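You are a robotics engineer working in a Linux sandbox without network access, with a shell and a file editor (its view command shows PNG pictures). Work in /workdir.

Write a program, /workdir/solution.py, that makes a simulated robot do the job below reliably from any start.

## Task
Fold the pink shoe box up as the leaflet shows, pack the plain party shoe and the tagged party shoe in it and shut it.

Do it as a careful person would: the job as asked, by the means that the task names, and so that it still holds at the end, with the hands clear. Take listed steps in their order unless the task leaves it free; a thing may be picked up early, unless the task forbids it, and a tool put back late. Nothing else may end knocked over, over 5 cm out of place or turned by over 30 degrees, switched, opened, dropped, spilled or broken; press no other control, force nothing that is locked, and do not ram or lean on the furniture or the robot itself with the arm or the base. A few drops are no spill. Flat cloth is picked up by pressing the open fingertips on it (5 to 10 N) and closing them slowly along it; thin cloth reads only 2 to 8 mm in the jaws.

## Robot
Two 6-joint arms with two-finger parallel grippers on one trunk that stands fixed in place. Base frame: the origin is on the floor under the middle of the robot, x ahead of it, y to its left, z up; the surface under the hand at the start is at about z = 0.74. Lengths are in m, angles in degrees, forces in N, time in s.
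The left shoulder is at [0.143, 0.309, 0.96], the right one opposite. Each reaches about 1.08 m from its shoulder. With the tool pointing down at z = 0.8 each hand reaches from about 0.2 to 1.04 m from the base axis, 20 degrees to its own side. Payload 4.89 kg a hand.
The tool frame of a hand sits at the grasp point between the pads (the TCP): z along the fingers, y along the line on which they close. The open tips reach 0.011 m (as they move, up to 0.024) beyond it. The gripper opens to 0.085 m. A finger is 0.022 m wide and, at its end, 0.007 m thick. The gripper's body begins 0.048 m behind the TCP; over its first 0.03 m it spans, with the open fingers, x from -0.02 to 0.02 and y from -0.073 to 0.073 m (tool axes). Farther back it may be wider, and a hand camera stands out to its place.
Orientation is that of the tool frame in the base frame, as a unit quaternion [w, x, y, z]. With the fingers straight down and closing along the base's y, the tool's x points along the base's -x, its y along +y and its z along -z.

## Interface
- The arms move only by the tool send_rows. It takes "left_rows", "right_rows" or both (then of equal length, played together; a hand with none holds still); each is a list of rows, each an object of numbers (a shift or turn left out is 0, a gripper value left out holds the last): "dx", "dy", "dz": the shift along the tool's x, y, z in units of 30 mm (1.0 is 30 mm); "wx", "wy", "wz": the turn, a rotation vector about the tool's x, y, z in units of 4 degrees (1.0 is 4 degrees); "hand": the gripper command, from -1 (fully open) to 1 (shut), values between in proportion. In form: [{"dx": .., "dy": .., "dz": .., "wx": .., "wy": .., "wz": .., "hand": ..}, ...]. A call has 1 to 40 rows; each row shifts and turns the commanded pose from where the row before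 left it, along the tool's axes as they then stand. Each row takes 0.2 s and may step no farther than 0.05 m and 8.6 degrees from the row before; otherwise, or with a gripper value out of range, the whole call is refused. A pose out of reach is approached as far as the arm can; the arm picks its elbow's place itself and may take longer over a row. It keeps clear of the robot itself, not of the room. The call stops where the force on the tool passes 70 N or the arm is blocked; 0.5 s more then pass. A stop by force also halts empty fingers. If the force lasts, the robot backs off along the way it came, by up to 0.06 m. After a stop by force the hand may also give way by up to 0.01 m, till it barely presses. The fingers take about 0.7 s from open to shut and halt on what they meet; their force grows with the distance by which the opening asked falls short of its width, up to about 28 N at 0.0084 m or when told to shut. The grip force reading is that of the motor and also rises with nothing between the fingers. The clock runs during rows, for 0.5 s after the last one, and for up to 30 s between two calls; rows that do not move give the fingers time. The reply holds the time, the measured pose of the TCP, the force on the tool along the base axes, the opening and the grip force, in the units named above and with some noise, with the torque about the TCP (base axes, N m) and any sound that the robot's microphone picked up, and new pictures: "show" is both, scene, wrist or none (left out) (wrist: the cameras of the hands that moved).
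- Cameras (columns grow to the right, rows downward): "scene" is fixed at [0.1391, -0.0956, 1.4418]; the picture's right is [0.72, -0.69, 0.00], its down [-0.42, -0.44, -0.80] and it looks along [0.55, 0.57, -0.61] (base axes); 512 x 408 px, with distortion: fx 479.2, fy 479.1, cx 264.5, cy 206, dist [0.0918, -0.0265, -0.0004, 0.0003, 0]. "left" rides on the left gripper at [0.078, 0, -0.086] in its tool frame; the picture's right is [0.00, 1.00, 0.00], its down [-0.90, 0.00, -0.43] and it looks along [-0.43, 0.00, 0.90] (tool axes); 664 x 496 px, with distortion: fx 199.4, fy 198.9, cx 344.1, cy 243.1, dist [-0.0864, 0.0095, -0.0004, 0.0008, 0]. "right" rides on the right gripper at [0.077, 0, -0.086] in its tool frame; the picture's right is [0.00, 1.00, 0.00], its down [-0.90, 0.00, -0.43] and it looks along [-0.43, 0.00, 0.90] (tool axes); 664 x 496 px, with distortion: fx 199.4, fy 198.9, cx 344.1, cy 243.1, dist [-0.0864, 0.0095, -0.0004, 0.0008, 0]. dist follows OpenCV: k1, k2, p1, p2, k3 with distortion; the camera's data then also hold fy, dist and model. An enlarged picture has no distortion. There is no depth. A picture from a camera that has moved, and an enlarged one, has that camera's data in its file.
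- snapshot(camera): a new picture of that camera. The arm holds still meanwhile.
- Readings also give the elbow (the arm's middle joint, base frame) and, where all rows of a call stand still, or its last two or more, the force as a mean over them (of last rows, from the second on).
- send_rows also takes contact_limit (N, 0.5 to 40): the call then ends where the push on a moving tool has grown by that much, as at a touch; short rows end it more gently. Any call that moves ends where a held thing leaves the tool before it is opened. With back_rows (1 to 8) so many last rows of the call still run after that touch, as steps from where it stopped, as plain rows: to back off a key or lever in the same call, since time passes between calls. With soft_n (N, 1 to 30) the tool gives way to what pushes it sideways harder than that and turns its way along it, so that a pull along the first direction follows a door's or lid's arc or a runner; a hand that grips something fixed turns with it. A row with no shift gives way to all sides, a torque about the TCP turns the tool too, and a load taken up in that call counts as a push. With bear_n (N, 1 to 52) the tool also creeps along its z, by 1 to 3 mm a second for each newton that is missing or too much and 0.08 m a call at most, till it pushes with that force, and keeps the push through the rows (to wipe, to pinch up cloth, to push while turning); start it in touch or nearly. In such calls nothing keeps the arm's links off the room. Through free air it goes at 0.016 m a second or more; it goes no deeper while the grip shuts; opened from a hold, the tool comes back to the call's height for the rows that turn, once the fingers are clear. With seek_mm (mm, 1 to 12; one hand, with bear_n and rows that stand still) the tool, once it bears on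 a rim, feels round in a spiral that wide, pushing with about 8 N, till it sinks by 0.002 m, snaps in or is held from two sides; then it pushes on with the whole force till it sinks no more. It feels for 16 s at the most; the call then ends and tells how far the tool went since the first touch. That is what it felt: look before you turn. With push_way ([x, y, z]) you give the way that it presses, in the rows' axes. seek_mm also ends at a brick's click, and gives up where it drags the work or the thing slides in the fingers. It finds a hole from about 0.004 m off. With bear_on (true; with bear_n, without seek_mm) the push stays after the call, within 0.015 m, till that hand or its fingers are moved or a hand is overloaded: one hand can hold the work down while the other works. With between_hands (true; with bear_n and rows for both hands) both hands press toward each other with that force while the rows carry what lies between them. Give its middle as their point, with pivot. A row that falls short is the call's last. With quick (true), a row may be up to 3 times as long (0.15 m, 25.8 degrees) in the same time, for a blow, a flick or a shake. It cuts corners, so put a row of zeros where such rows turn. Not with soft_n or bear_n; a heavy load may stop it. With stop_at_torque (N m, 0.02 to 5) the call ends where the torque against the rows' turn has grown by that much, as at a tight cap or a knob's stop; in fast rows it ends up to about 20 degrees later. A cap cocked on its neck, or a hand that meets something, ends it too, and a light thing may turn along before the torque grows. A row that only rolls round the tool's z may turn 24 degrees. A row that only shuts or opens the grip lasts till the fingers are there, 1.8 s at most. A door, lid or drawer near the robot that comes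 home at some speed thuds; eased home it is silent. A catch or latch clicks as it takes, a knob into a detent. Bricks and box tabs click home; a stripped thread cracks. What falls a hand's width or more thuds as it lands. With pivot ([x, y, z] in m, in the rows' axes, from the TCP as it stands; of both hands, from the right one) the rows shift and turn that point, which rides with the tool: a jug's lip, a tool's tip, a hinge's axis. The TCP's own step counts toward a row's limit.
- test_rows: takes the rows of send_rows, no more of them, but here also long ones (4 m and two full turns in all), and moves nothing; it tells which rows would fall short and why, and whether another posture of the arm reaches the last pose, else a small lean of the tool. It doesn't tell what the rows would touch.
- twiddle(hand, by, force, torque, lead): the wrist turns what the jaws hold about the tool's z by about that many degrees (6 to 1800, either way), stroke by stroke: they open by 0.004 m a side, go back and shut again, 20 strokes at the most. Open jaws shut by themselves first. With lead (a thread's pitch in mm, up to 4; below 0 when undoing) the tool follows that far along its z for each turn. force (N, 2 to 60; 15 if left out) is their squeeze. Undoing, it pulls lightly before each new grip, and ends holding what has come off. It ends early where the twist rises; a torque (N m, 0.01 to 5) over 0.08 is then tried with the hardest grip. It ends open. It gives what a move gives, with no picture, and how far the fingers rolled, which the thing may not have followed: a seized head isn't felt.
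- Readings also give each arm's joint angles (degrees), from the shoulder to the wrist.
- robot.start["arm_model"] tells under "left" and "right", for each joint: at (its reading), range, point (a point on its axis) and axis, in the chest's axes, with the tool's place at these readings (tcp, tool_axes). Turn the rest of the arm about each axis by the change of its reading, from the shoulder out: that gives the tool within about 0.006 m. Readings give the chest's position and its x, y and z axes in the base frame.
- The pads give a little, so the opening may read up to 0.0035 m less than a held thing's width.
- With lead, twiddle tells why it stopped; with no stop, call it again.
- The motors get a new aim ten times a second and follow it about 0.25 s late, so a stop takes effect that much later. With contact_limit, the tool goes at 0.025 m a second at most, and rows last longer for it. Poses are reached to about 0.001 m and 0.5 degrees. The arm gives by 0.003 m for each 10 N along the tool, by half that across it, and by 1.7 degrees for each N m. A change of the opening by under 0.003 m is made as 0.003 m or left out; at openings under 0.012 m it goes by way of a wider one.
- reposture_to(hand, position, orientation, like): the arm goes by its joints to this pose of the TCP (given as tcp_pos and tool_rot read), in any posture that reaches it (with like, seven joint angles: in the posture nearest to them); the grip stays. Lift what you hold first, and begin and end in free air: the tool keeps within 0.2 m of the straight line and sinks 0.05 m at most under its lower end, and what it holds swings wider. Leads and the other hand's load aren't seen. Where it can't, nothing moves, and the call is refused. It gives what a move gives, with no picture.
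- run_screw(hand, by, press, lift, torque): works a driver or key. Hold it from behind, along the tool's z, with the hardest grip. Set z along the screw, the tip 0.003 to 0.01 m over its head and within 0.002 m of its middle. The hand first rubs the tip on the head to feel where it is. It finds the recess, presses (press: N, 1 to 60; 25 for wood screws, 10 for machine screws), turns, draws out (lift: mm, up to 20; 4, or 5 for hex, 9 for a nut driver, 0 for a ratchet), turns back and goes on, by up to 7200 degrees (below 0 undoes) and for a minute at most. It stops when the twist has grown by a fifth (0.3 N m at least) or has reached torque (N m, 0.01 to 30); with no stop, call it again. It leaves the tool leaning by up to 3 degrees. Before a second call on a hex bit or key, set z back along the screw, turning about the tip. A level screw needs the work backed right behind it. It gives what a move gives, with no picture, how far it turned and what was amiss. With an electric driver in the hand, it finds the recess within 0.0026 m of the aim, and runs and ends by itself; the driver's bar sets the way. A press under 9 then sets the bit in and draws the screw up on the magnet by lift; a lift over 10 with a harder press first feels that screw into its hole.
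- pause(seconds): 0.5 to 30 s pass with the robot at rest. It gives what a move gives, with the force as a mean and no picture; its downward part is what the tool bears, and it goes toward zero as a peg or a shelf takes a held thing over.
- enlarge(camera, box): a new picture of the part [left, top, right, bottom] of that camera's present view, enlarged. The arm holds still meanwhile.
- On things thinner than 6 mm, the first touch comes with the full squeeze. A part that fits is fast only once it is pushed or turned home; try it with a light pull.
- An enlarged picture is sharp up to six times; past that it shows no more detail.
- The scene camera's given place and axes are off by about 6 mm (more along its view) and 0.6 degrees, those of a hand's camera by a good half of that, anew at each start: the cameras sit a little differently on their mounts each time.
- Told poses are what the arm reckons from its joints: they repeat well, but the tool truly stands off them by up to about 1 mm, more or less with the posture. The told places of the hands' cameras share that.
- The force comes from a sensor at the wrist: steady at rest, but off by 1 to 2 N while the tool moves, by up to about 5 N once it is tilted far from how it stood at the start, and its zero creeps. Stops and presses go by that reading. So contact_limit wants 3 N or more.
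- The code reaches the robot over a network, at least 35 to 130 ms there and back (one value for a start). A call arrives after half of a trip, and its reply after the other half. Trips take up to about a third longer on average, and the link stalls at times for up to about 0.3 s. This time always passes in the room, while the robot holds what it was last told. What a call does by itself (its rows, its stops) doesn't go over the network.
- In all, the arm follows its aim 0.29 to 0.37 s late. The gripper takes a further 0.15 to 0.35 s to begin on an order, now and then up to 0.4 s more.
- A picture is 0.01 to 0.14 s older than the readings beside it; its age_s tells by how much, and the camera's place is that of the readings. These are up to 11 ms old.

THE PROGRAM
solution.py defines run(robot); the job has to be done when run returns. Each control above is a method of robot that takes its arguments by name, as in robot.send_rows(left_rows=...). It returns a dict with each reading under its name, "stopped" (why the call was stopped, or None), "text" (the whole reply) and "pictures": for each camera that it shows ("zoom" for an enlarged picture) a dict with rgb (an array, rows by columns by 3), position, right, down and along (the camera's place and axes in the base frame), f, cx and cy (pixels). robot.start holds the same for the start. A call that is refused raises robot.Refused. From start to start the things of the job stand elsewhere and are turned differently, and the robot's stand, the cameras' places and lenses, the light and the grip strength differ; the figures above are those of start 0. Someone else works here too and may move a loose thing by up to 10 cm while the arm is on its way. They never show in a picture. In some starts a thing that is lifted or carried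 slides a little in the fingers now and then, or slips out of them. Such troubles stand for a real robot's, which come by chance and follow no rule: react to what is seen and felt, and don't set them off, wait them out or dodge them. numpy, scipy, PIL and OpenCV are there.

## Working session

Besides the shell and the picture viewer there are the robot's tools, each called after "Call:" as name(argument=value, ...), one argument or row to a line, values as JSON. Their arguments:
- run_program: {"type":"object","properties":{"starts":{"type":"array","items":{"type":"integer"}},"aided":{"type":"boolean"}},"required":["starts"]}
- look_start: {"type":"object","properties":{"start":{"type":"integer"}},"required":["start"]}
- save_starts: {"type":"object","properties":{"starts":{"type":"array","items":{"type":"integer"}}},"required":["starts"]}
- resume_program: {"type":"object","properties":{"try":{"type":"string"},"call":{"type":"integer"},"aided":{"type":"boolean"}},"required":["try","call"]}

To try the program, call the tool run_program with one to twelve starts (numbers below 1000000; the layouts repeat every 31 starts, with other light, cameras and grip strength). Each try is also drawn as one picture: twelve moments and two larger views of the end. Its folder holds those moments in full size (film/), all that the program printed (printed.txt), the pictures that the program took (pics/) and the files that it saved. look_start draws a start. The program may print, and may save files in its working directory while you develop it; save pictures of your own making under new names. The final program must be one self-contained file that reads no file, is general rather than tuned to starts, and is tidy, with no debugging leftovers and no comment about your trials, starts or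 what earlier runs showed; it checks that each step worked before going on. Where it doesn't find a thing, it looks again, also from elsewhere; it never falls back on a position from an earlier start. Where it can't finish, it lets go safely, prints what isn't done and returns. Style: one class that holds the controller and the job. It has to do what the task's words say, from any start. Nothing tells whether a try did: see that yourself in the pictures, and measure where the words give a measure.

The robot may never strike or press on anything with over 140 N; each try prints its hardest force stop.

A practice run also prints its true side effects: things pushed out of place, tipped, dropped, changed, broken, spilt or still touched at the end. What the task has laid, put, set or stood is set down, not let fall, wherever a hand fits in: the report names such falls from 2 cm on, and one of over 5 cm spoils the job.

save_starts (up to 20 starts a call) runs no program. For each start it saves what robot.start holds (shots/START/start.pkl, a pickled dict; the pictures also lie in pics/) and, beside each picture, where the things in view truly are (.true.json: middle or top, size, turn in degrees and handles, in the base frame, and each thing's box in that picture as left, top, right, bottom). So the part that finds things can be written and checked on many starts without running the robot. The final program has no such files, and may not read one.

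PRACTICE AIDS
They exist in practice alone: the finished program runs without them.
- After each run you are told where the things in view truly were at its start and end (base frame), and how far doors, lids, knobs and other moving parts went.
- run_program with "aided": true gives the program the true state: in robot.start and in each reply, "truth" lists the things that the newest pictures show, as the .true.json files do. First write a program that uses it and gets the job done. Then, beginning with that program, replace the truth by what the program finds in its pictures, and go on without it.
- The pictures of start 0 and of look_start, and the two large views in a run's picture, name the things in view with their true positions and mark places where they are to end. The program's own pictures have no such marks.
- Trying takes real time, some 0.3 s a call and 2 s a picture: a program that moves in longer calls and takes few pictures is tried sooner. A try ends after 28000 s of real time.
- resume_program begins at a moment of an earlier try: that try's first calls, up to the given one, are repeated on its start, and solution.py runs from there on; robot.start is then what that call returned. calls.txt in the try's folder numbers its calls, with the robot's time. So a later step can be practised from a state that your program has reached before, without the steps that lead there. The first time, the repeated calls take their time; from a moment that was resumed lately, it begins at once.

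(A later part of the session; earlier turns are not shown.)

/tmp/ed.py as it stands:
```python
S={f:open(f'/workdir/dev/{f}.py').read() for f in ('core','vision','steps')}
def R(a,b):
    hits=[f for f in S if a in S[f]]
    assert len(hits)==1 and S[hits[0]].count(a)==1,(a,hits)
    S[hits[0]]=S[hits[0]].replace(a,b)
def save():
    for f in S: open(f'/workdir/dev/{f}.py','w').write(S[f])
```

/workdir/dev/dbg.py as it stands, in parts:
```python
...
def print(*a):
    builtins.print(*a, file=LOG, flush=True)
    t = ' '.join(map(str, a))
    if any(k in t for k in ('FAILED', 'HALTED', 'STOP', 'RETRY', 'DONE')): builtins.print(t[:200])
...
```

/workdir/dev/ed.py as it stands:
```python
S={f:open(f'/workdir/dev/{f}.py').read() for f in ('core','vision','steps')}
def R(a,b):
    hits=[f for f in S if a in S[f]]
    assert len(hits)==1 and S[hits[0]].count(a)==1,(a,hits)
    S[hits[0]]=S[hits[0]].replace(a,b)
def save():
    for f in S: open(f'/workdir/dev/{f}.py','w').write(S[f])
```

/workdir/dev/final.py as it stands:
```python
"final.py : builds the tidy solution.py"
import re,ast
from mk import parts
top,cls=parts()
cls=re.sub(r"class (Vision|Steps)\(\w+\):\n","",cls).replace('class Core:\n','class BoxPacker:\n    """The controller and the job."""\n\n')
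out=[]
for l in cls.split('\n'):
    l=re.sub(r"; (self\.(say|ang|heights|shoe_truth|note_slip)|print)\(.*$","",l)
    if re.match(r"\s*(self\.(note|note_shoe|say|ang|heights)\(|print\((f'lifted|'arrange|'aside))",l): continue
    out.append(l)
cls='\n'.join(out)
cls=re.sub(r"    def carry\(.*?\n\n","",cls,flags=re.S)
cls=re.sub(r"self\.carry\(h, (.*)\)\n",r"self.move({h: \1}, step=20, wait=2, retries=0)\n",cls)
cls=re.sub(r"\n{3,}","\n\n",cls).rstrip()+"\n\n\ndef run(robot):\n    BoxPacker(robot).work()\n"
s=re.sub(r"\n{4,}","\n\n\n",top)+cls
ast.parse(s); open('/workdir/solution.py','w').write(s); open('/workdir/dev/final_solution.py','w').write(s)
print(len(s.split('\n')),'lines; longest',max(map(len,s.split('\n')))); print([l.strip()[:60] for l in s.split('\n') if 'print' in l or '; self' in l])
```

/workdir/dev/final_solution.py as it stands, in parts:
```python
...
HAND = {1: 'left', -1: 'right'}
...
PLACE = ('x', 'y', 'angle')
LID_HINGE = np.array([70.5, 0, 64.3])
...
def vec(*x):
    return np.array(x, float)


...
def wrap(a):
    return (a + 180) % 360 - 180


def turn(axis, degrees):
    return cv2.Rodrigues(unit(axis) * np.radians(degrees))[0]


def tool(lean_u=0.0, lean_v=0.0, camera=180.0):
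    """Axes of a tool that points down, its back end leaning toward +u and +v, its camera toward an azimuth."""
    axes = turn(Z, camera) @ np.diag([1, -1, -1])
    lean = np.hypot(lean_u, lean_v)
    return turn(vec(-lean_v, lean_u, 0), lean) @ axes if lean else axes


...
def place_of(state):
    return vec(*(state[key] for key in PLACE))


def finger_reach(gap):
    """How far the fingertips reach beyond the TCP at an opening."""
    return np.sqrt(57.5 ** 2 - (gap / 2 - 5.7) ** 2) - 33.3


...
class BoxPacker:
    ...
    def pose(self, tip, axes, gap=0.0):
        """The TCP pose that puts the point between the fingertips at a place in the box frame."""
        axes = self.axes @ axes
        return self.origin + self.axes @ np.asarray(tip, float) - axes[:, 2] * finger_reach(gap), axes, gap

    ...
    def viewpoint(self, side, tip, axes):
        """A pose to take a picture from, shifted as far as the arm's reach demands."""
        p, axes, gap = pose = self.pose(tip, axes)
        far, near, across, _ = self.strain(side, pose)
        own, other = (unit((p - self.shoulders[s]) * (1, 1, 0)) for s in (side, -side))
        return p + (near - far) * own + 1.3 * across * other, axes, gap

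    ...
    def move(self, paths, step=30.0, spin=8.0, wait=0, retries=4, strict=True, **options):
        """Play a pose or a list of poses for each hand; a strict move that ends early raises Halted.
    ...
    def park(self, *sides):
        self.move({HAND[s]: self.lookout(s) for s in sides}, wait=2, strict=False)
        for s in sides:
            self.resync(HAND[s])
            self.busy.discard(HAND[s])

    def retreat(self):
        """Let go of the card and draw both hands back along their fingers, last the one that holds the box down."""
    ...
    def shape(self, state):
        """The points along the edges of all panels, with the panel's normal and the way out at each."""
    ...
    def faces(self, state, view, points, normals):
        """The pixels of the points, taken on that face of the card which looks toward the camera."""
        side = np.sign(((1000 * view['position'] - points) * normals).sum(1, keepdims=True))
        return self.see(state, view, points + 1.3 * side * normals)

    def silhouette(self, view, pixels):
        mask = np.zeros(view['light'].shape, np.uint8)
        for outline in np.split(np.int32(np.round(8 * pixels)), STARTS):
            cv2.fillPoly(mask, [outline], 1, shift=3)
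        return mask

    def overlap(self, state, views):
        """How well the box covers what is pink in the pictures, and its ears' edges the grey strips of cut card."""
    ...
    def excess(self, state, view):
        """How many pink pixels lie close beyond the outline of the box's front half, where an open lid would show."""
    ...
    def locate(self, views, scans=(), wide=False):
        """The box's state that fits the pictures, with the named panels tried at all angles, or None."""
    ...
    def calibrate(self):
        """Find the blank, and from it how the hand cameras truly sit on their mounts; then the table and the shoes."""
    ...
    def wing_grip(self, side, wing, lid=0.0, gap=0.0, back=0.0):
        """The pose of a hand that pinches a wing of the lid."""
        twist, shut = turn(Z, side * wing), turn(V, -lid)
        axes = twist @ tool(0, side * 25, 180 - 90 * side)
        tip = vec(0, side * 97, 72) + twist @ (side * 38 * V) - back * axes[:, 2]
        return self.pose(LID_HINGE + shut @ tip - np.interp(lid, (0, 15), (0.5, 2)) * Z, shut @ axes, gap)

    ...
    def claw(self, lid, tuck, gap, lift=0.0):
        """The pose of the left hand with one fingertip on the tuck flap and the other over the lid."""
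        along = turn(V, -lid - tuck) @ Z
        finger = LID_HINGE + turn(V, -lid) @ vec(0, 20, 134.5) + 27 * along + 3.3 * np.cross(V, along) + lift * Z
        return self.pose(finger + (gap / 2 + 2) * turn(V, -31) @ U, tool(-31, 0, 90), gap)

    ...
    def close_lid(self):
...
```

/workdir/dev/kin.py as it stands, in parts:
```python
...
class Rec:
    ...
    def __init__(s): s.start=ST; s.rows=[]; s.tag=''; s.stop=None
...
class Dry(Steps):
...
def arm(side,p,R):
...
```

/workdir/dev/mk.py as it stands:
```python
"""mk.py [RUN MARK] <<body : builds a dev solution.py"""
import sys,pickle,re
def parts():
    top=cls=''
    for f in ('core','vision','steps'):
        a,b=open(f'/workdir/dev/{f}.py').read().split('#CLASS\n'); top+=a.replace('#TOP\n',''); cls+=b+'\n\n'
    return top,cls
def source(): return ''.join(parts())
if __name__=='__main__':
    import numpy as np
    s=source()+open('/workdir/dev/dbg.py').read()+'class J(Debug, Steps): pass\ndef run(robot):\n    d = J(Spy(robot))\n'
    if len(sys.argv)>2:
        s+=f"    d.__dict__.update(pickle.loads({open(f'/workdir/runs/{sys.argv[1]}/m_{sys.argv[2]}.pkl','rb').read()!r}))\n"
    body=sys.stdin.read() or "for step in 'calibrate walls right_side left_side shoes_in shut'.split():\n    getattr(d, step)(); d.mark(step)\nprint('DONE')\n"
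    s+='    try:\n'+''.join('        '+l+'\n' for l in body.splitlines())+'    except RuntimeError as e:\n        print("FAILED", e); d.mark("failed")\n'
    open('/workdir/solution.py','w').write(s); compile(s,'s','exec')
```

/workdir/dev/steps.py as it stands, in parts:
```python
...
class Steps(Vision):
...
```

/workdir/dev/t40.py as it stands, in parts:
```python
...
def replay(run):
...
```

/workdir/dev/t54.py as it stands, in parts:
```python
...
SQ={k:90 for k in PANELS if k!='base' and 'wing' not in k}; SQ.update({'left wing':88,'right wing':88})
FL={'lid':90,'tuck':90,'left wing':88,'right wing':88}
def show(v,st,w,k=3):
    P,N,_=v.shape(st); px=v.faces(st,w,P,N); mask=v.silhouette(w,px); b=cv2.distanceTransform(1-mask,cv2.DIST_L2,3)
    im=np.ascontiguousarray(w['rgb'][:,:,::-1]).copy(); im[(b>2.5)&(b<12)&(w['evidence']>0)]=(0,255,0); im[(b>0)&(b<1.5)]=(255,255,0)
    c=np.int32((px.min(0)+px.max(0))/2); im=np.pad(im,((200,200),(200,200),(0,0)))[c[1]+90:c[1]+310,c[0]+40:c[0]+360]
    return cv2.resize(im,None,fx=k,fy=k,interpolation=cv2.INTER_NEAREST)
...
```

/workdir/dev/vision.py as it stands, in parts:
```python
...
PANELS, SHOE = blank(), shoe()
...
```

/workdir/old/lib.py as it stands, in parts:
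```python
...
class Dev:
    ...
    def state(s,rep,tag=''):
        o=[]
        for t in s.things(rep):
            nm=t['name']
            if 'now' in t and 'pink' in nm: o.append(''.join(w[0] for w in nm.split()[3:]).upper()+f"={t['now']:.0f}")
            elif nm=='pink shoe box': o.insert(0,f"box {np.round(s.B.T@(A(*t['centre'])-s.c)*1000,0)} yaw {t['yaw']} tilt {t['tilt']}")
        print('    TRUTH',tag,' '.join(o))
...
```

View /workdir/runs/127_start20/pics/038_scene.png

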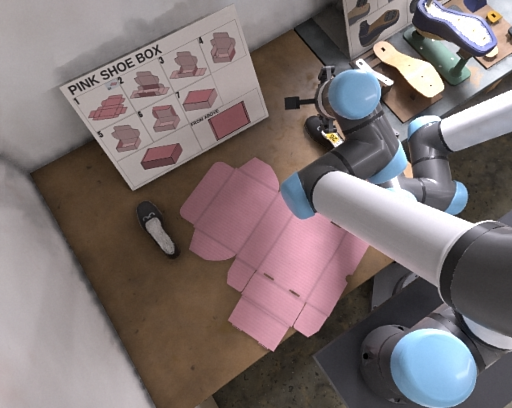

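```bash
cd /workdir/dev; cat > t60.py <<'EOF'
from kin import *
d=Dry.__new__(Dry); r=Rec(); d.thick=3; Steps.__init__(d,r)
names='sh-e0 e0-el fore w1-w2 w2-W W-tool fingersbody cam fingers'.split()
def pairs(L,Rr):
    a,rad,_=arm(1,L[0][None],L[1][None]); b,_,_=arm(-1,Rr[0][None],Rr[1][None])
    def dense(a): 
        a=a[0].reshape(9,5,3); t=np.linspace(0,1,21)[None,:,None]; return a[:,:1]+t*(a[:,-1:]-a[:,:1])
    A,B=dense(a),dense(b); rr=rad[::5]
    D=np.linalg.norm(A[:,None,:,None]-B[None,:,None,:],axis=-1).min((2,3))-rr[:,None]-rr
    o=np.dstack(np.unravel_index(np.argsort(D.ravel())[:3],D.shape))[0]
    # self
    S=np.linalg.norm(B[:,None,:,None]-B[None,:,None,:],axis=-1).min((2,3))-rr[:,None]-rr
    return ' '.join(f'L{names[i]}/R{names[j]}={D[i,j]:.0f}' for i,j in o)+f' | self fore-tool {S[2,5]:.0f} fore-body {S[2,6]:.0f} fore-cam {S[2,7]:.0f} w1-tool {S[3,5]:.0f} w1-cam {S[3,7]:.0f} trunk {np.hypot(B[:6,:,0],B[:6,:,1]).min(1).round()}'
if __name__=='__main__':
  for g,bs in (((622,189,-29),(0,11,75)),((652,234,-25),(0,62,75)),((576,183,-33.5),(0,75)),((587,181,-33),(0,75)),((666,239,-23),(0,75)),((622,135,-34),(0,75)),((575,-10,-22),(0,75))):
    d.state.update(zip(PLACE,g))
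    for b in bs: print(g,b,pairs(d.claw(45,47,50),d.wing_grip(-1,90,45,18,b)))
EOF
python3 t60.py
```

```text
(622, 189, -29) 0 Lfingers/Rfingersbody=79 Lfingersbody/RW-tool=86 Lfingersbody/Rfingersbody=90 | self fore-tool 20 fore-body 17 fore-cam 45 w1-tool 7 w1-cam 42 trunk [152. 158. 286. 331. 331. 402.]
(622, 189, -29) 11 Lfingers/Rfingersbody=83 Lfingersbody/Rfingersbody=86 Lfingersbody/RW-tool=86 | self fore-tool 20 fore-body 17 fore-cam 45 w1-tool 7 w1-cam 42 trunk [147. 152. 281. 325. 325. 398.]
(622, 189, -29) 75 Lfingersbody/Rfingersbody=80 Lfingersbody/RW-tool=89 Lsh-e0/RW-tool=90 | self fore-tool 19 fore-body 20 fore-cam 44 w1-tool 7 w1-cam 41 trunk [119. 119. 250. 297. 297. 380.]
(652, 234, -25) 0 Lfingers/Rfingersbody=79 Lfingersbody/RW-tool=86 Lfingersbody/Rfingersbody=90 | self fore-tool 21 fore-body 19 fore-cam 47 w1-tool 7 w1-cam 44 trunk [155. 170. 294. 373. 373. 438.]
(652, 234, -25) 62 Lfingersbody/Rfingersbody=78 Lfingersbody/RW-tool=87 LW-tool/Rfingersbody=94 | self fore-tool 20 fore-body 17 fore-cam 45 w1-tool 7 w1-cam 42 trunk [130. 134. 263. 339. 339. 415.]
(652, 234, -25) 75 Lfingersbody/Rfingersbody=80 Lfingersbody/RW-tool=89 Lw1-w2/RW-tool=94 | self fore-tool 20 fore-body 17 fore-cam 45 w1-tool 7 w1-cam 42 trunk [125. 127. 257. 333. 333. 411.]
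(576, 183, -33.5) 0 Lfingers/Rfingersbody=79 Lfingersbody/RW-tool=86 Lfingersbody/Rfingersbody=90 | self fore-tool 19 fore-body 24 fore-cam 44 w1-tool 7 w1-cam 41 trunk [132. 132. 263. 302. 302. 383.]
(576, 183, -33.5) 75 Lsh-e0/RW-tool=55 Lsh-e0/Rw1-w2=62 Lsh-e0/Rw2-W=64 | self fore-tool 20 fore-body 34 fore-cam 46 w1-tool 7 w1-cam 43 trunk [102. 102. 229. 288. 288. 374.]
(587, 181, -33) 0 Lfingers/Rfingersbody=79 Lfingersbody/RW-tool=86 Lfingersbody/Rfingersbody=90 | self fore-tool 19 fore-body 22 fore-cam 44 w1-tool 7 w1-cam 41 trunk [137. 138. 269. 307. 307. 387.]
(587, 181, -33) 75 Lsh-e0/RW-tool=65 Lsh-e0/Rw1-w2=72 Lsh-e0/Rw2-W=75 | self fore-tool 20 fore-body 31 fore-cam 45 w1-tool 7 w1-cam 42 trunk [106. 106. 235. 290. 290. 376.]
(666, 239, -23) 0 Lfingers/Rfingersbody=79 Lfingersbody/RW-tool=86 Lfingersbody/Rfingersbody=90 | self fore-tool 23 fore-body 21 fore-cam 48 w1-tool 7 w1-cam 44 trunk [161. 180. 303. 387. 387. 444.]
(666, 239, -23) 75 Lfingersbody/Rfingersbody=80 Lfingersbody/RW-tool=89 Lw1-w2/RW-tool=94 | self fore-tool 20 fore-body 18 fore-cam 46 w1-tool 7 w1-cam 43 trunk [131. 136. 264. 342. 342. 413.]
(622, 135, -34) 0 Lfingers/Rfingersbody=79 Lfingersbody/RW-tool=86 Lfingersbody/Rfingersbody=90 | self fore-tool 19 fore-body 18 fore-cam 45 w1-tool 7 w1-cam 41 trunk [161. 165. 295. 318. 318. 391.]
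(622, 135, -34) 75 Lfingersbody/Rfingersbody=80 Lfingersbody/RW-tool=89 Lw1-w2/RW-tool=94 | self fore-tool 19 fore-body 25 fore-cam 45 w1-tool 7 w1-cam 41 trunk [129. 129. 260. 289. 289. 370.]
(575, -10, -22) 0 Lfingers/Rfingersbody=79 Lfingersbody/RW-tool=86 Lfingersbody/Rfingersbody=90 | self fore-tool 28 fore-body 34 fore-cam 50 w1-tool 7 w1-cam 46 trunk [206. 222. 347. 257. 257. 265.]
(575, -10, -22) 75 Lfingersbody/Rfingersbody=80 Lfingersbody/RW-tool=89 LW-tool/Rfingersbody=96 | self fore-tool 24 fore-body 24 fore-cam 48 w1-tool 7 w1-cam 45 trunk [167. 167. 298. 190. 190. 203.]
```

```bash
cd /workdir/dev; cat > t61.py <<'EOF'
from t60 import *
def wg(side, wing, lid, gap, back, lean):
    twist, shut = turn(Z, side * wing), turn(V, -lid)
    axes = twist @ tool(0, side * lean, 180 - 90 * side)
    tip = vec(0, side * 97, 72) + twist @ (side * 38 * V) - back * axes[:, 2]
    return d.pose(LID_HINGE + shut @ tip - 2 * Z, shut @ axes, gap)
def selfm(P,side=-1):
    b,rad,_=arm(side,P[0][None],P[1][None]); a=b[0].reshape(9,5,3); t=np.linspace(0,1,61)[None,:,None]; B=a[:,:1]+t*(a[:,-1:]-a[:,:1]); rr=rad[::5]
    return [np.linalg.norm(B[2][:,None]-B[k][None],axis=-1).min()-rr[2]-rr[k] for k in (5,6)]
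print('stops'); 
for g,b in (((622,189,-29),11),((652,234,-25),62)):
    d.state.update(zip(PLACE,g)); print(np.round(selfm(wg(-1,90,45,18,b,25)),1))
for g in ((622,189,-29),(652,234,-25),(576,183,-33.5),(587,181,-33),(666,239,-23),(665,242,-21),(622,135,-34),(616,136,-35),(600,-10,-22),(640,100,-22),(640,150,-25)):
    d.state.update(zip(PLACE,g))
    print(g,*[f'| {lean}: '+' '.join(f'{selfm(wg(-1,90,45,18,b,lean))[1]:.1f}' for b in (0,25,50,75)) for lean in (25,21,18)])
print(PANELS['tuck'],PANELS['right wing'],PANELS['lid'])
EOF
python3 t61.py; cat t54.py; grep -n "def excess" -A28 vision.py; ls ../runs/125_start458/pics | tail -12
```

```text
stops
[19.5 17.4]
[19.8 17.3]
(622, 189, -29) | 25: 17.3 17.7 18.7 20.4 | 21: 23.1 23.6 24.6 26.0 | 18: 28.0 28.5 29.3 30.6
(652, 234, -25) | 25: 18.9 18.0 17.4 17.4 | 21: 23.9 23.3 23.1 23.2 | 18: 28.4 28.0 27.9 28.1
(576, 183, -33.5) | 25: 23.5 26.7 30.4 34.4 | 21: 28.8 31.4 34.4 37.7 | 18: 33.2 35.5 38.0 40.9
(587, 181, -33) | 25: 21.5 24.3 27.6 31.4 | 21: 27.1 29.4 32.1 35.1 | 18: 31.7 33.7 36.0 38.6
(666, 239, -23) | 25: 21.3 19.8 18.6 17.7 | 21: 25.7 24.6 23.7 23.2 | 18: 29.9 29.0 28.3 27.9
(665, 242, -21) | 25: 23.6 21.8 20.2 18.9 | 21: 27.5 26.1 24.9 23.9 | 18: 31.4 30.2 29.2 28.5
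(622, 135, -34) | 25: 18.3 19.9 22.2 25.2 | 21: 24.2 25.6 27.6 30.0 | 18: 29.1 30.3 32.0 34.1
(616, 136, -35) | 25: 19.5 21.7 24.6 28.1 | 21: 25.3 27.2 29.5 32.3 | 18: 30.1 31.7 33.8 36.1
(600, -10, -22) | 25: 36.6 33.0 29.6 26.3 | 21: 39.6 36.4 33.3 30.3 | 18: 42.8 39.8 37.0 34.3
(640, 100, -22) | 25: 29.3 26.7 24.2 22.0 | 21: 32.7 30.4 28.3 26.4 | 18: 36.1 34.1 32.3 30.7
(640, 150, -25) | 25: 21.7 19.9 18.5 17.6 | 21: 26.0 24.7 23.7 23.2 | 18: 30.2 29.1 28.3 27.9
('lid', (266.7, 0), array([1., 0., 0.]), [(266.7, 92), (304, 92), (317.5, 85.5), (323, 72), (323, -72), (317.5, -85.5), (304, -92), (266.7, -92)]) ('lid', (0, -97), array([-0., -1., -0.]), [(134.5, -97), (139, -111), (149.5, -124.5), (166, -137.5), (190, -150), (240, -150), (259.5, -97)]) ('back', (132, 0), array([1., 0., 0.]), [(132, 97), (266.7, 97), (266.7, -97), (132, -97)])
"the final check, offline"
from t40 import *
SQ={k:90 for k in PANELS if k!='base' and 'wing' not in k}; SQ.update({'left wing':88,'right wing':88})
FL={'lid':90,'tuck':90,'left wing':88,'right wing':88}
def show(v,st,w,k=3):
    P,N,_=v.shape(st); px=v.faces(st,w,P,N); mask=v.silhouette(w,px); b=cv2.distanceTransform(1-mask,cv2.DIST_L2,3)
    im=np.ascontiguousarray(w['rgb'][:,:,::-1]).copy(); im[(b>2.5)&(b<12)&(w['evidence']>0)]=(0,255,0); im[(b>0)&(b<1.5)]=(255,255,0)
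    c=np.int32((px.min(0)+px.max(0))/2); im=np.pad(im,((200,200),(200,200),(0,0)))[c[1]+90:c[1]+310,c[0]+40:c[0]+360]
    return cv2.resize(im,None,fx=k,fy=k,interpolation=cv2.INTER_NEAREST)
if __name__=='__main__':
    run='122_start434'; v=replay(run); v.state.update(SQ,x=666,y=239,angle=-23); v.loose=set(FL); ims=[]
    for a,b in (('419_left','420_right'),('429_left','430_right'),('440_left','441_right')):
        v.state.update(FL); views=[pic(v,run,n) for n in (a,b)]; st=v.locate(views,tuple(FL)); print({k:round(v.got[k],1) for k in (*PLACE,*FL)},v.counts.tolist(),[v.excess({**v.got,**FL},w) for w in views])
        if a<'43': ims+=[show(v,{**v.got,**FL},w) for w in views]
    for p in ('119_start55/b_338.pkl','119_start124/b_326.pkl'):
        v,views,o=load(p); ims+=[show(v,{**o['state'],**FL},w) for w in views]
    grid(ims,2,640)
165:    def excess(self, state, view):
166-        """How many pink pixels lie close beyond the outline of the box's front half, where an open lid would show."""
167-        points, normals, _ = self.shape(state)
168-        pixels = self.faces(state, view, points, normals)
169-        beyond = cv2.distanceTransform(1 - self.silhouette(view, pixels), cv2.DIST_L2, 3)
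170-        spots = np.argwhere((beyond > 2.5) & (beyond < 12) & (view['evidence'] > 0))[:, None, ::-1]
171-        nearest = points[np.linalg.norm(spots - pixels, axis=-1).argmin(1)]
172-        return ((nearest - self.origin) @ self.axes @ U < 0).sum()
173-
174-    def match(self, state, view, reach):
175-        """The outline points where the card is seen to end, their pixels and normals, and how many should be seen."""
176-        points, normals, outs = self.shape(state)
177-        pixels, ahead, beyond = (self.faces(state, view, points + step, normals)
178-                                 for step in (0, np.cross(normals, outs), outs))
179-        across = (ahead - pixels)[:, ::-1] * (1, -1)
180-        across /= np.linalg.norm(across, axis=1, keepdims=True) + 1e-9
181-        across *= np.sign(((beyond - pixels) * across).sum(1, keepdims=True))
182-        near = pixels[:, None] + vec(-2.5, 2.5, 4)[:, None] * across[:, None]
183-        due = (sample(self.silhouette(view, pixels), near) == (1, 0, 0)).all(1)
184-        due &= sample(view['maps'][..., 1] * view['clear'], near)[:, 0] > 0.5
185-        due &= sample(view['burnt'], near)[:, 2] < 0.3
186-        offsets = np.arange(-reach - 3, reach + 3.1, 0.5)
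187-        magenta, tint, light = (sample(view[key], pixels[:, None] + offsets[:, None] * across[:, None])
188-                                for key in ('magenta', 'tint', 'light'))
189-        fall = (magenta[:, 4:-8] + magenta[:, 5:-7] - magenta[:, 7:-5] - magenta[:, 8:-4]) / (light[:, :-12] + 1)
190-        fall *= (tint[:, :-12] > 0.14) & (tint[:, 12:] < 0.55 * tint[:, :-12])
191-        fall *= (light[:, :-12] > 45) & (light[:, 12:] > 0)
192-        offsets = offsets[6:-6]
193-        peak = offsets[np.argmax(fall * (1 - 0.4 * np.abs(offsets) / reach), 1)]
377_right.json
377_right.png
379_left.json
379_left.png
380_right.json
380_right.png
389_left.json
389_left.png
402_left.json
402_left.png
403_right.json
403_right.png
```

```bash
cd /workdir/dev; cat t40.py; cat ../runs/125_start458/printed.txt; sed -n 120,164p vision.py; sed -n 194,275p vision.py
```

```text
"replay the calibration of an unaided run offline"
from data import *
import os,json
def replay(run):
    f=f'/workdir/runs/{run}/cal.pkl'
    v=Off(); v.state=dict.fromkeys(PLACE+tuple(PANELS),0.0); v.loose=set(); v.busy=set(); v.shoes={}; v.packed=None
    if os.path.exists(f): v.__dict__.update(pickle.load(open(f,'rb'))); return v
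    names=sorted(n[:-4] for n in os.listdir(f'/workdir/runs/{run}/pics') if n.endswith('png') and 'scene' not in n)
    for n in names[:2]: pic(v,run,n,85)
    views=[pic(v,run,n) for n in names[2:10]]
    v.state=v.find_blank(views[:2])
    mounts = {(h, i): sigma for h in HANDS for i, sigma in enumerate((2, 2, 5, 0.3, 0.3, 0.3))}
    v.state,c=v.refine(v.state,views,{**dict.fromkeys(PLACE,20),**mounts})
    v.survey(views)
    for side in HAND: v.spot_shoe(side,views,0.9); print(side,round(v.score,2),v.got)
    pickle.dump({k:getattr(v,k) for k in ('state','table','shoes','greys')},open(f,'wb'))
    return v
if __name__=='__main__':
    from t36 import parts
    run='121_start424'; v=replay(run); print({k:np.round(x) for k,x in v.table.items() if k!='axes'})
    v.state.update(x=693,y=-74,angle=-42); ims=[]
    true=vec(669,-492,740,v.shoes[-1][3],0); print('table coords',(true[:3]-v.table['origin'])@v.table['axes'])
    views=[]
    for n in ('363_right','366_right','368_right','370_right'):
        w=pic(v,run,n); v.spot_shoe(-1,[w],1.2); print(n,round(v.score,2),v.got,parts(v,w,v.got))
        if n!='363_right': views.append(w); v.spot_shoe(-1,views,1.2); print('  cum',round(v.score,2),v.got)
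        v.find_shoe([w],true[None],0); print('  at true',round(v.score,2),v.got,parts(v,w,v.got))
        ims+=[shoe_im(v,w,v.got,r=50)]
        c=np.int32(v.see(v.state,w,v.got[:3]+20*Z)); ims+=[cv2.resize(np.uint8(255*w['maps'][c[1]-50:c[1]+50,c[0]-50:c[0]+50][...,[1,2,2]]),(400,400))]
    grid(ims,4,300)
The box is folded, packed and shut.
        """Where points of the base frame lie in a picture, whose camera sits on its mount as the state has it."""
        mount = vec(*(state.get((view['hand'], i), 0) for i in range(6)))
        axes = np.column_stack([view['right'], view['down'], view['along']])
        local = ((points - 1000 * view['position']) @ axes - mount[:3]) @ cv2.Rodrigues(np.radians(mount[3:]))[0]
        x, y = np.moveaxis(np.clip(local[..., :2] / np.maximum(local[..., 2:], 1), -4, 4), -1, 0)
        k1, k2, p1, p2, k3 = view['dist']
        r2 = x * x + y * y
        g = 1 + r2 * (k1 + r2 * (k2 + r2 * k3))
        x, y = x * g + 2 * p1 * x * y + p2 * (r2 + 2 * x * x), y * g + p1 * (r2 + 2 * y * y) + 2 * p2 * x * y
        return np.stack([view['f'] * x + view['cx'], view['fy'] * y + view['cy']], -1)

    def shape(self, state):
        """The points along the edges of all panels, with the panel's normal and the way out at each."""
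        frames = {None: (turn(Z, state['angle']), vec(state['x'], state['y'], TABLE + 1.3))}
        parts = []
        for name, (parent, crease, out, _) in PANELS.items():
            axes, origin = frames[parent]
            folded = axes @ turn(vec(out[1], -out[0], 0), state[name])
            frames[name] = axes, origin = folded, origin + (axes - folded)[:, :2] @ crease
            points, outs = EDGES[name]
            parts.append([points @ axes.T + origin, np.tile(axes[:, 2], (len(points), 1)), outs @ axes.T])
        return np.concatenate(parts, 1)

    def faces(self, state, view, points, normals):
        """The pixels of the points, taken on that face of the card which looks toward the camera."""
        side = np.sign(((1000 * view['position'] - points) * normals).sum(1, keepdims=True))
        return self.see(state, view, points + 1.3 * side * normals)

    def silhouette(self, view, pixels):
        mask = np.zeros(view['light'].shape, np.uint8)
        for outline in np.split(np.int32(np.round(8 * pixels)), STARTS):
            cv2.fillPoly(mask, [outline], 1, shift=3)
        return mask

    def overlap(self, state, views):
        """How well the box covers what is pink in the pictures, and its ears' edges the grey strips of cut card."""
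        points, normals, _ = self.shape(state)
        total = 0
        for view in views:
            pixels = self.faces(state, view, points, normals)
            mask = self.silhouette(view, pixels)
            total += cv2.mean(view['evidence'], mask)[0] * cv2.countNonZero(mask)
            total += 300 * sample(view['cut'], pixels[None, EARS]).sum()
        return total

        weights = np.maximum(fall - 0.5 * fall.max(1, keepdims=True), 0) * (np.abs(offsets - peak[:, None]) < 2)
        found = np.flatnonzero(due & (fall.max(1) > 0.15) & (weights.sum(1) > 0) & (np.abs(peak) < reach))
        offset = weights[found] @ offsets / weights[found].sum(1)
        return found, pixels[found] + offset[:, None] * across[found], across[found], due.sum()

    def refine(self, state, views, spread):
        """Fit the outline to the edges seen; spread tells how far each free key may be off.

        Returns the state, and for each picture how many outline points lie on an edge and how many should.
        """
        spread = {**spread, **{(view['hand'], 'blur'): 0.5 for view in views}}
        sigma, first = vec(*spread.values()), vec(*(state.get(key, 0) for key in spread))
        x = first.copy()
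        for reach in (9, 6, 4, 3, 3):
            matches = [self.match(state, view, reach) for view in views]

            def misfit(x):
                trial = {**state, **dict(zip(spread, x))}
                points, normals, _ = self.shape(trial)
                return [((self.faces(trial, view, points[found], normals[found]) - pixels) * across).sum(1)
                        + trial[view['hand'], 'blur'] for view, (found, pixels, across, _) in zip(views, matches)]
            errors = np.concatenate(misfit(x))
            slopes = np.column_stack([(np.concatenate(misfit(x + step)) - errors) * 20
                                      for step in 0.05 * np.eye(len(x))])
            change = np.zeros(len(x))
            for _ in range(5):
                weighted = slopes.T / (2 + 2 * ((errors + slopes @ change) / (0.25 * reach)) ** 2)
                change = -np.linalg.solve(weighted @ slopes + np.diag(sigma ** -2),
                                          weighted @ errors + (x - first) / sigma ** 2)
            x += change
            state = {**state, **dict(zip(spread, x))}
        return state, np.array([((np.abs(errors) < 1.2).sum(), due) for errors, (*_, due) in zip(misfit(x), matches)])

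    def locate(self, views, scans=(), wide=False):
        """The box's state that fits the pictures, with the named panels tried at all angles, or None."""
        def score(state):
            return self.overlap(state, views) - 0.5 * sum(abs(state[name] - self.state[name]) for name in PANELS)
        steps = dict(x=16, y=16, angle=6)
        offsets = [(u, v, a) for u in (-70, 0, 70) for v in (-70, 0, 70) for a in (-25, 0, 25)] if wide else [(0, 0, 0)]
        trials = [{**self.state, **{key: self.state[key] + d for key, d in zip(PLACE, offset)}} for offset in offsets]
        state = max((climb(score, trial, steps, 2) for trial in trials), key=score)
        for _ in range(2):
            for name in scans:
                angles = range(-60, 133, 4) if 'ear' in name else range(0, 121 if name in ('front', 'back') else 91, 3)
                state = max([state] + [{**state, name: angle} for angle in angles], key=score)
            state = climb(score, state, {**steps, **dict.fromkeys(sorted(self.loose), 8)})
        state, counts = self.refine(state, views, {**dict.fromkeys(PLACE, 10), **dict.fromkeys(sorted(self.loose), 5)})
        seen, due = counts.sum(0)
        self.note(views, scans, state, counts)
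        return state if seen > max(130, 0.45 * due) else None

    def look(self, *scans):
        """Find the box anew with the hands that are free; where that fails, look from other places."""
        free = [h for h in HANDS if h not in self.busy]
        for nudge in (vec(-40, 0, 40), vec(80, 0, 0), vec(-40, 0, -40), None):
            views = [self.snap(h) for h in free]
            state = self.locate(views, scans) or self.locate(views, scans, wide=True)
            if state:
                self.state = state
                return views
            if nudge is None:
                raise RuntimeError('the box cannot be made out')
            for h in free:
                self.shift(h, nudge, wait=2)

    def shoe_pixels(self, view, places, points):
        """Where points of a shoe lie in a picture, for each place (x, y, z of its sole's middle, heading, pitch)."""
        axes = Rotation.from_euler('ZY', places[:, 3:], degrees=True).inv().as_matrix()
        return self.see(self.state, view, points @ axes + places[:, None, :3])

    def shoe_score(self, views, places, quorum, stride=1):
        """How well a shoe fits the pictures at each place: light stuffing, a dark upper, card or table round it.

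        A place that is in view in fewer pictures than the quorum scores less.
        """
        total = count = 0
        for view in views:
            clear = view['clear'].copy()
            if self.packed is not None:
                pixels = self.shoe_pixels(view, self.in_base([self.packed]), SHOE['ring'])
                cv2.fillConvexPoly(clear, cv2.convexHull(np.int32(pixels)), 0)
            means, weight = [], 1
```

```bash
cd /workdir/dev; cat > t62.py <<'EOF'
from t54 import *
import sys,glob
from multiprocessing import Pool
def job(run):
    try:
        v=replay(run); names=sorted(n[:-4] for n in os.listdir(f'/workdir/runs/{run}/pics') if n.endswith('png') and 'scene' not in n)
        views=[pic(v,run,n) for n in names[-2:]]
        w=views[1]; T=tool(-43,-20,205)
        # camera right = tool y
        a=np.degrees(np.arctan2(w['right'][1],w['right'][0])-np.arctan2(T[1,1],T[0,1])); B=turn(Z,a); R=B@T
        tcp=1000*w['position']-R@vec(77,0,-86); o=tcp+R[:,2]*finger_reach(0)-B@vec(-50,-160,165)
        v.state.update(SQ,x=o[0],y=o[1],angle=wrap(a)); v.loose=set(FL); v.busy=set()
        st=v.locate(views,tuple(FL)) or v.locate(views,tuple(FL),wide=True); g=v.got; S={**g,**FL}
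        whole=[]
        for w in views:
            P,N,_=v.shape(S); b=cv2.distanceTransform(1-v.silhouette(w,v.faces(S,w,P,N)),cv2.DIST_L2,3); whole.append(int(((b>2.5)&(b<12)&(w['evidence']>0)).sum()))
        gain=[max(v.overlap({**S,'lid':l,'tuck':50,'left wing':50,'right wing':50},[w]) for l in (0,15,30,45))-v.overlap(S,[w]) for w in views]
        return f"{run} z{o[2]:.0f} {place_of(g).round()} ok={bool(st)} lid={g['lid']:.0f} tuck={g['tuck']:.0f} front={[int(v.excess(S,w)) for w in views]} whole={whole} gain={np.round(gain)}"
    except Exception as e: return f'{run} {e!r}'
if __name__=='__main__':
    runs=[os.path.basename(r) for p in sys.argv[1:] for r in sorted(glob.glob(f'/workdir/runs/{p}'))]
    with Pool(2) as p:
        for r in p.imap(job,runs): print(r,flush=True)
EOF
export OMP_NUM_THREADS=1 OPENBLAS_NUM_THREADS=1; time timeout 170 python3 t62.py 125_start458 125_start465 125_start485 122_start434 '125_start45[79]' '125_start46[0-467]' 2>&1 | grep _start
```

```text
125_start458 z740 [619. 191. -30.] ok=True lid=24 tuck=43 front=[0, 29] whole=[1490, 1171] gain=[8283. 7319.]
125_start465 z740 [653. 235. -25.] ok=True lid=22 tuck=40 front=[0, 0] whole=[1182, 1075] gain=[8456. 8237.]
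125_start485 z739 [621. 189. -29.] ok=True lid=22 tuck=42 front=[0, 434] whole=[1230, 1621] gain=[8598. 8797.]
122_start434 z740 [665. 239. -22.] ok=True lid=106 tuck=90 front=[0, 0] whole=[125, 372] gain=[-2262. -1291.]
125_start457 z741 [620. -42. -24.] ok=True lid=87 tuck=82 front=[0, 0] whole=[0, 0] gain=[-2259. -3507.]
125_start459 z739 [610. -24. -22.] ok=True lid=87 tuck=82 front=[0, 0] whole=[0, 0] gain=[-2526. -3765.]
125_start460 z741 [625. -30. -22.] ok=True lid=87 tuck=82 front=[0, 0] whole=[0, 0] gain=[-2726. -3830.]
125_start461 z738 [609. -25. -24.] ok=True lid=94 tuck=84 front=[0, 0] whole=[0, 0] gain=[-3389. -4189.]
125_start462 z740 [621. 138. -35.] ok=True lid=68 tuck=91 front=[0, 444] whole=[0, 539] gain=[-2730. -1488.]
125_start463 z741 [678. -51. -22.] ok=True lid=87 tuck=82 front=[0, 0] whole=[0, 0] gain=[-3049. -3527.]
125_start464 z741 [616. 136. -34.] ok=True lid=64 tuck=104 front=[0, 401] whole=[0, 497] gain=[-2430. -1523.]
125_start466 z741 [663. -59. -23.] ok=True lid=87 tuck=82 front=[0, 0] whole=[0, 0] gain=[-2934. -3786.]
125_start467 z740 [607. -49. -23.] ok=True lid=87 tuck=82 front=[0, 0] whole=[0, 0] gain=[-2664. -3639.]
real	0m38.344s
user	1m12.980s
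sys	0m0.842s
```

```bash
cd /workdir/dev; cat > /tmp/e.py <<'EOF'
from ed import *
R('''        """The pose of a hand that pinches a wing of the lid."""
        twist, shut = turn(Z, side * wing), turn(V, -lid)
        axes = twist @ tool(0, side * 25, 180 - 90 * side)
''','''        """The pose of a hand that pinches a wing of the lid.

        As the lid comes down, the right hand lags a little: lying flatter, it could meet its own forearm.
        """
        twist, shut = turn(Z, side * wing), turn(V, -lid)
        axes = twist @ tool(0, side * np.interp(lid, (30, 45), (25, 23 + 2 * side)), 180 - 90 * side)
''')
R('''        self.park(1, -1); print('excess', [self.excess({**self.state, **flaps}, view) for view in views])
        return min(self.excess({**self.state, **flaps}, view) for view in views) < 12
''','''        self.park(1, -1)
        shut = {**self.state, **flaps}
        wide = max(self.overlap({**shut, **dict.fromkeys(flaps, 50), 'lid': lid}, views) for lid in (0, 15, 30, 45))
        print('excess', [self.excess(shut, view) for view in views], wide - self.overlap(shut, views))
        return self.overlap(shut, views) > wide and min(self.excess(shut, view) for view in views) < 12
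''')
R("where an open lid would show.","where a lid ajar would show.")
save()
EOF
PYTHONPATH=.:$PYTHONPATH python3 /tmp/e.py
cat > /tmp/body.txt <<'EOF'
d.calibrate()
d.look = lambda *a: []
d.approach = lambda hover: d.move(hover())
d.dwell = lambda s: None
real = d.width
def trial(g):
    d.state.update(zip(PLACE, g)); d.state.update({'lid': 0, 'left wing': 0, 'right wing': 0})
    print('PLACE', g)
    try:
        d.width = lambda h: max(real(h), 3)
        d.close_lid()
        d.move({h: d.viewpoint(side, (-50, side * 160, 165), tool(-43, side * 20, 180 - 25 * side)) for side, h in HAND.items()}, wait=2, strict=False)
        d.park(1, -1)
        print('DONE ok', g)
    except Halted as e:
        print('FAILED', g, d.now['text'][:2000])
        d.retreat()
for g in ((622, 189, -29), (652, 234, -25)):
    trial(g)
EOF
python3 mk.py < /tmp/body.txt
```

```text
(no output)
```

Call:
run_program(
  starts=[20],
)

```text
start 20: the program ran to its end; ended at 177 s after 65 calls; force stops 0; side effects: none; picture: runs/128_start20/film.png
truly, at the start (base frame, m): pink shoe box middle [0.372, 0.426, 0.741], turned -67.0 degrees; plain party shoe middle [0.619, 0.697, 0.76], turned 2.0 degrees; pink shoe box inside top [0.375, 0.427, 0.743], turned -67.0 degrees; tagged party shoe middle [0.578, 0.189, 0.76], turned 2.0 degrees; steel shank middle [0.665, -0.027, 0.779], turned 180.0 degrees; leather sole middle [0.625, -0.105, 0.782], turned 180.0 degrees; sole rest middle [0.625, -0.08, 0.77], turned -180.0 degrees; pink shoe box right inner wall middle [0.454, 0.233, 0.741], turned to 0.0 degrees (shut 90.0, open 0.0); unsoled court shoe middle [0.625, -0.229, 0.83], turned -180.0 degrees; pink shoe box left inner wall middle [0.29,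 0.618, 0.741], turned to 0.0 degrees (shut 90.0, open 0.0); pink shoe box right wall top middle [0.44, 0.265, 0.741], turned to 0.0 degrees (shut 90.0, open 0.0); pink shoe box left wall top middle [0.303, 0.587, 0.741], turned to 0.0 degrees (shut 90.0, open 0.0); pink shoe box left back ear middle [0.41, 0.59, 0.741], turned to 0.0 degrees (shut 90.0, open 0.0); pink shoe box right outer wall middle [0.427, 0.297, 0.741], turned to 0.0 degrees (shut 90.0, open 0.0); pink shoe box left outer wall middle [0.317, 0.555, 0.741], turned to 0.0 degrees (shut 90.0, open 0.0); pink shoe box right back ear middle [0.516, 0.34, 0.741], turned to 0.0 degrees (shut 90.0, open 0.0)
truly, at the end (base frame, m): pink shoe box middle [0.372, 0.426, 0.741], turned -67.0 degrees; plain party shoe middle [0.619, 0.697, 0.76], turned 2.0 degrees; pink shoe box inside top [0.375, 0.427, 0.743], turned -67.0 degrees; tagged party shoe middle [0.578, 0.189, 0.76], turned 2.0 degrees; leaflet middle [0.84, 0.485, 0.873], turned -92.0 degrees; steel shank middle [0.665, -0.027, 0.779], turned 180.0 degrees; pink shoe box right lid wing middle [0.604, 0.394, 0.741], turned to 0.0 degrees (shut 90.0, open 0.0); leather sole middle [0.625, -0.105, 0.782], turned 180.0 degrees; pink shoe box tuck flap middle [0.643, 0.541, 0.741], turned to -0.0 degrees (shut 90.0, open 0.0); sole rest middle [0.625, -0.08, 0.77], turned -180.0 degrees; pink shoe box lid middle [0.555, 0.504, 0.741], turned to -0.0 degrees (shut 90.0, open 0.0); pink shoe box right back ear middle [0.516, 0.34, 0.741], turned to 0.0 degrees (shut 90.0, open 0.0); pink shoe box right inner wall middle [0.454, 0.233, 0.741], turned to 0.0 degrees (shut 90.0, open 0.0); unsoled court shoe middle [0.625, -0.229, 0.83], turned -180.0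 degrees; pink shoe box back wall middle [0.464, 0.465, 0.741], turned to -0.0 degrees (shut 90.0, open 0.0); pink shoe box right wall top middle [0.44, 0.265, 0.741], turned to 0.0 degrees (shut 90.0, open 0.0)
truly, parts that move: pink shoe box right inner wall turns from 90 (shut) to 0 (open) degrees: 0 at the start, 0 to 0 on the way, 0 at the end; pink shoe box left inner wall turns from 90 (shut) to 0 (open) degrees: 0 at the start, 0 to 0 on the way, 0 at the end; pink shoe box right wall top turns from 90 (shut) to 0 (open) degrees: 0 at the start, 0 to 0 on the way, 0 at the end; pink shoe box left wall top turns from 90 (shut) to 0 (open) degrees: 0 at the start, 0 to 0 on the way, 0 at the end; pink shoe box left back ear turns from 90 (shut) to 0 (open) degrees: 0 at the start, 0 to 0 on the way, 0 at the end; pink shoe box right outer wall turns from 90 (shut) to 0 (open) degrees: 0 at the start, 0 to 0 on the way, 0 at the end; pink shoe box left outer wall turns from 90 (shut) to 0 (open) degrees: 0 at the start, 0 to 0 on the way, 0 at the end; pink shoe box right back ear turns from 90 (shut) to 0 (open) degrees: 0 at the start, 0 to 0 on the way, 0 at the end
DONE ok (622, 189, -29)
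DONE ok (652, 234, -25)
```

```bash
cd /workdir/dev; for f in core vision steps; do cp $f.py ${f}_v22.py; done; python3 final.py; cp ../solution.py solution_v22.py; grep -n "def is_shut" -A14 ../solution.py; grep -n "print(" ../solution.py; awk 'length>120' ../solution.py | wc -l
```

```text
1419 lines; longest 120
["print('excess', [self.excess(shut, view) for view in views],", "print('The box is folded, packed and shut.')", 'print(f\'Stopped: {error}. Not done: {", ".join(name for _, n']
1364:    def is_shut(self):
1365-        """Look across the lid from both sides: it has to lie flat, its flap inside."""
1366-        self.move({h: self.viewpoint(side, (-50, side * 160, 165), tool(-43, side * 20, 180 - 25 * side))
1367-                   for side, h in HAND.items()}, wait=2, strict=False)
1368-        flaps = {'lid': 90, 'tuck': 90, 'left wing': 88, 'right wing': 88}
1369-        self.expect(flaps)
1370-        views = self.look(*flaps)
1371-        self.park(1, -1)
1372-        shut = {**self.state, **flaps}
1373-        wide = max(self.overlap({**shut, **dict.fromkeys(flaps, 50), 'lid': lid}, views) for lid in (0, 15, 30, 45))
1374-        print('excess', [self.excess(shut, view) for view in views], wide - self.overlap(shut, views))
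1375-        return self.overlap(shut, views) > wide and min(self.excess(shut, view) for view in views) < 12
1376-
1377-    # The job
1378-
1374:        print('excess', [self.excess(shut, view) for view in views], wide - self.overlap(shut, views))
1410:            print('The box is folded, packed and shut.')
1412:            print(f'Stopped: {error}. Not done: {", ".join(name for _, name in stages)}.')
0
```

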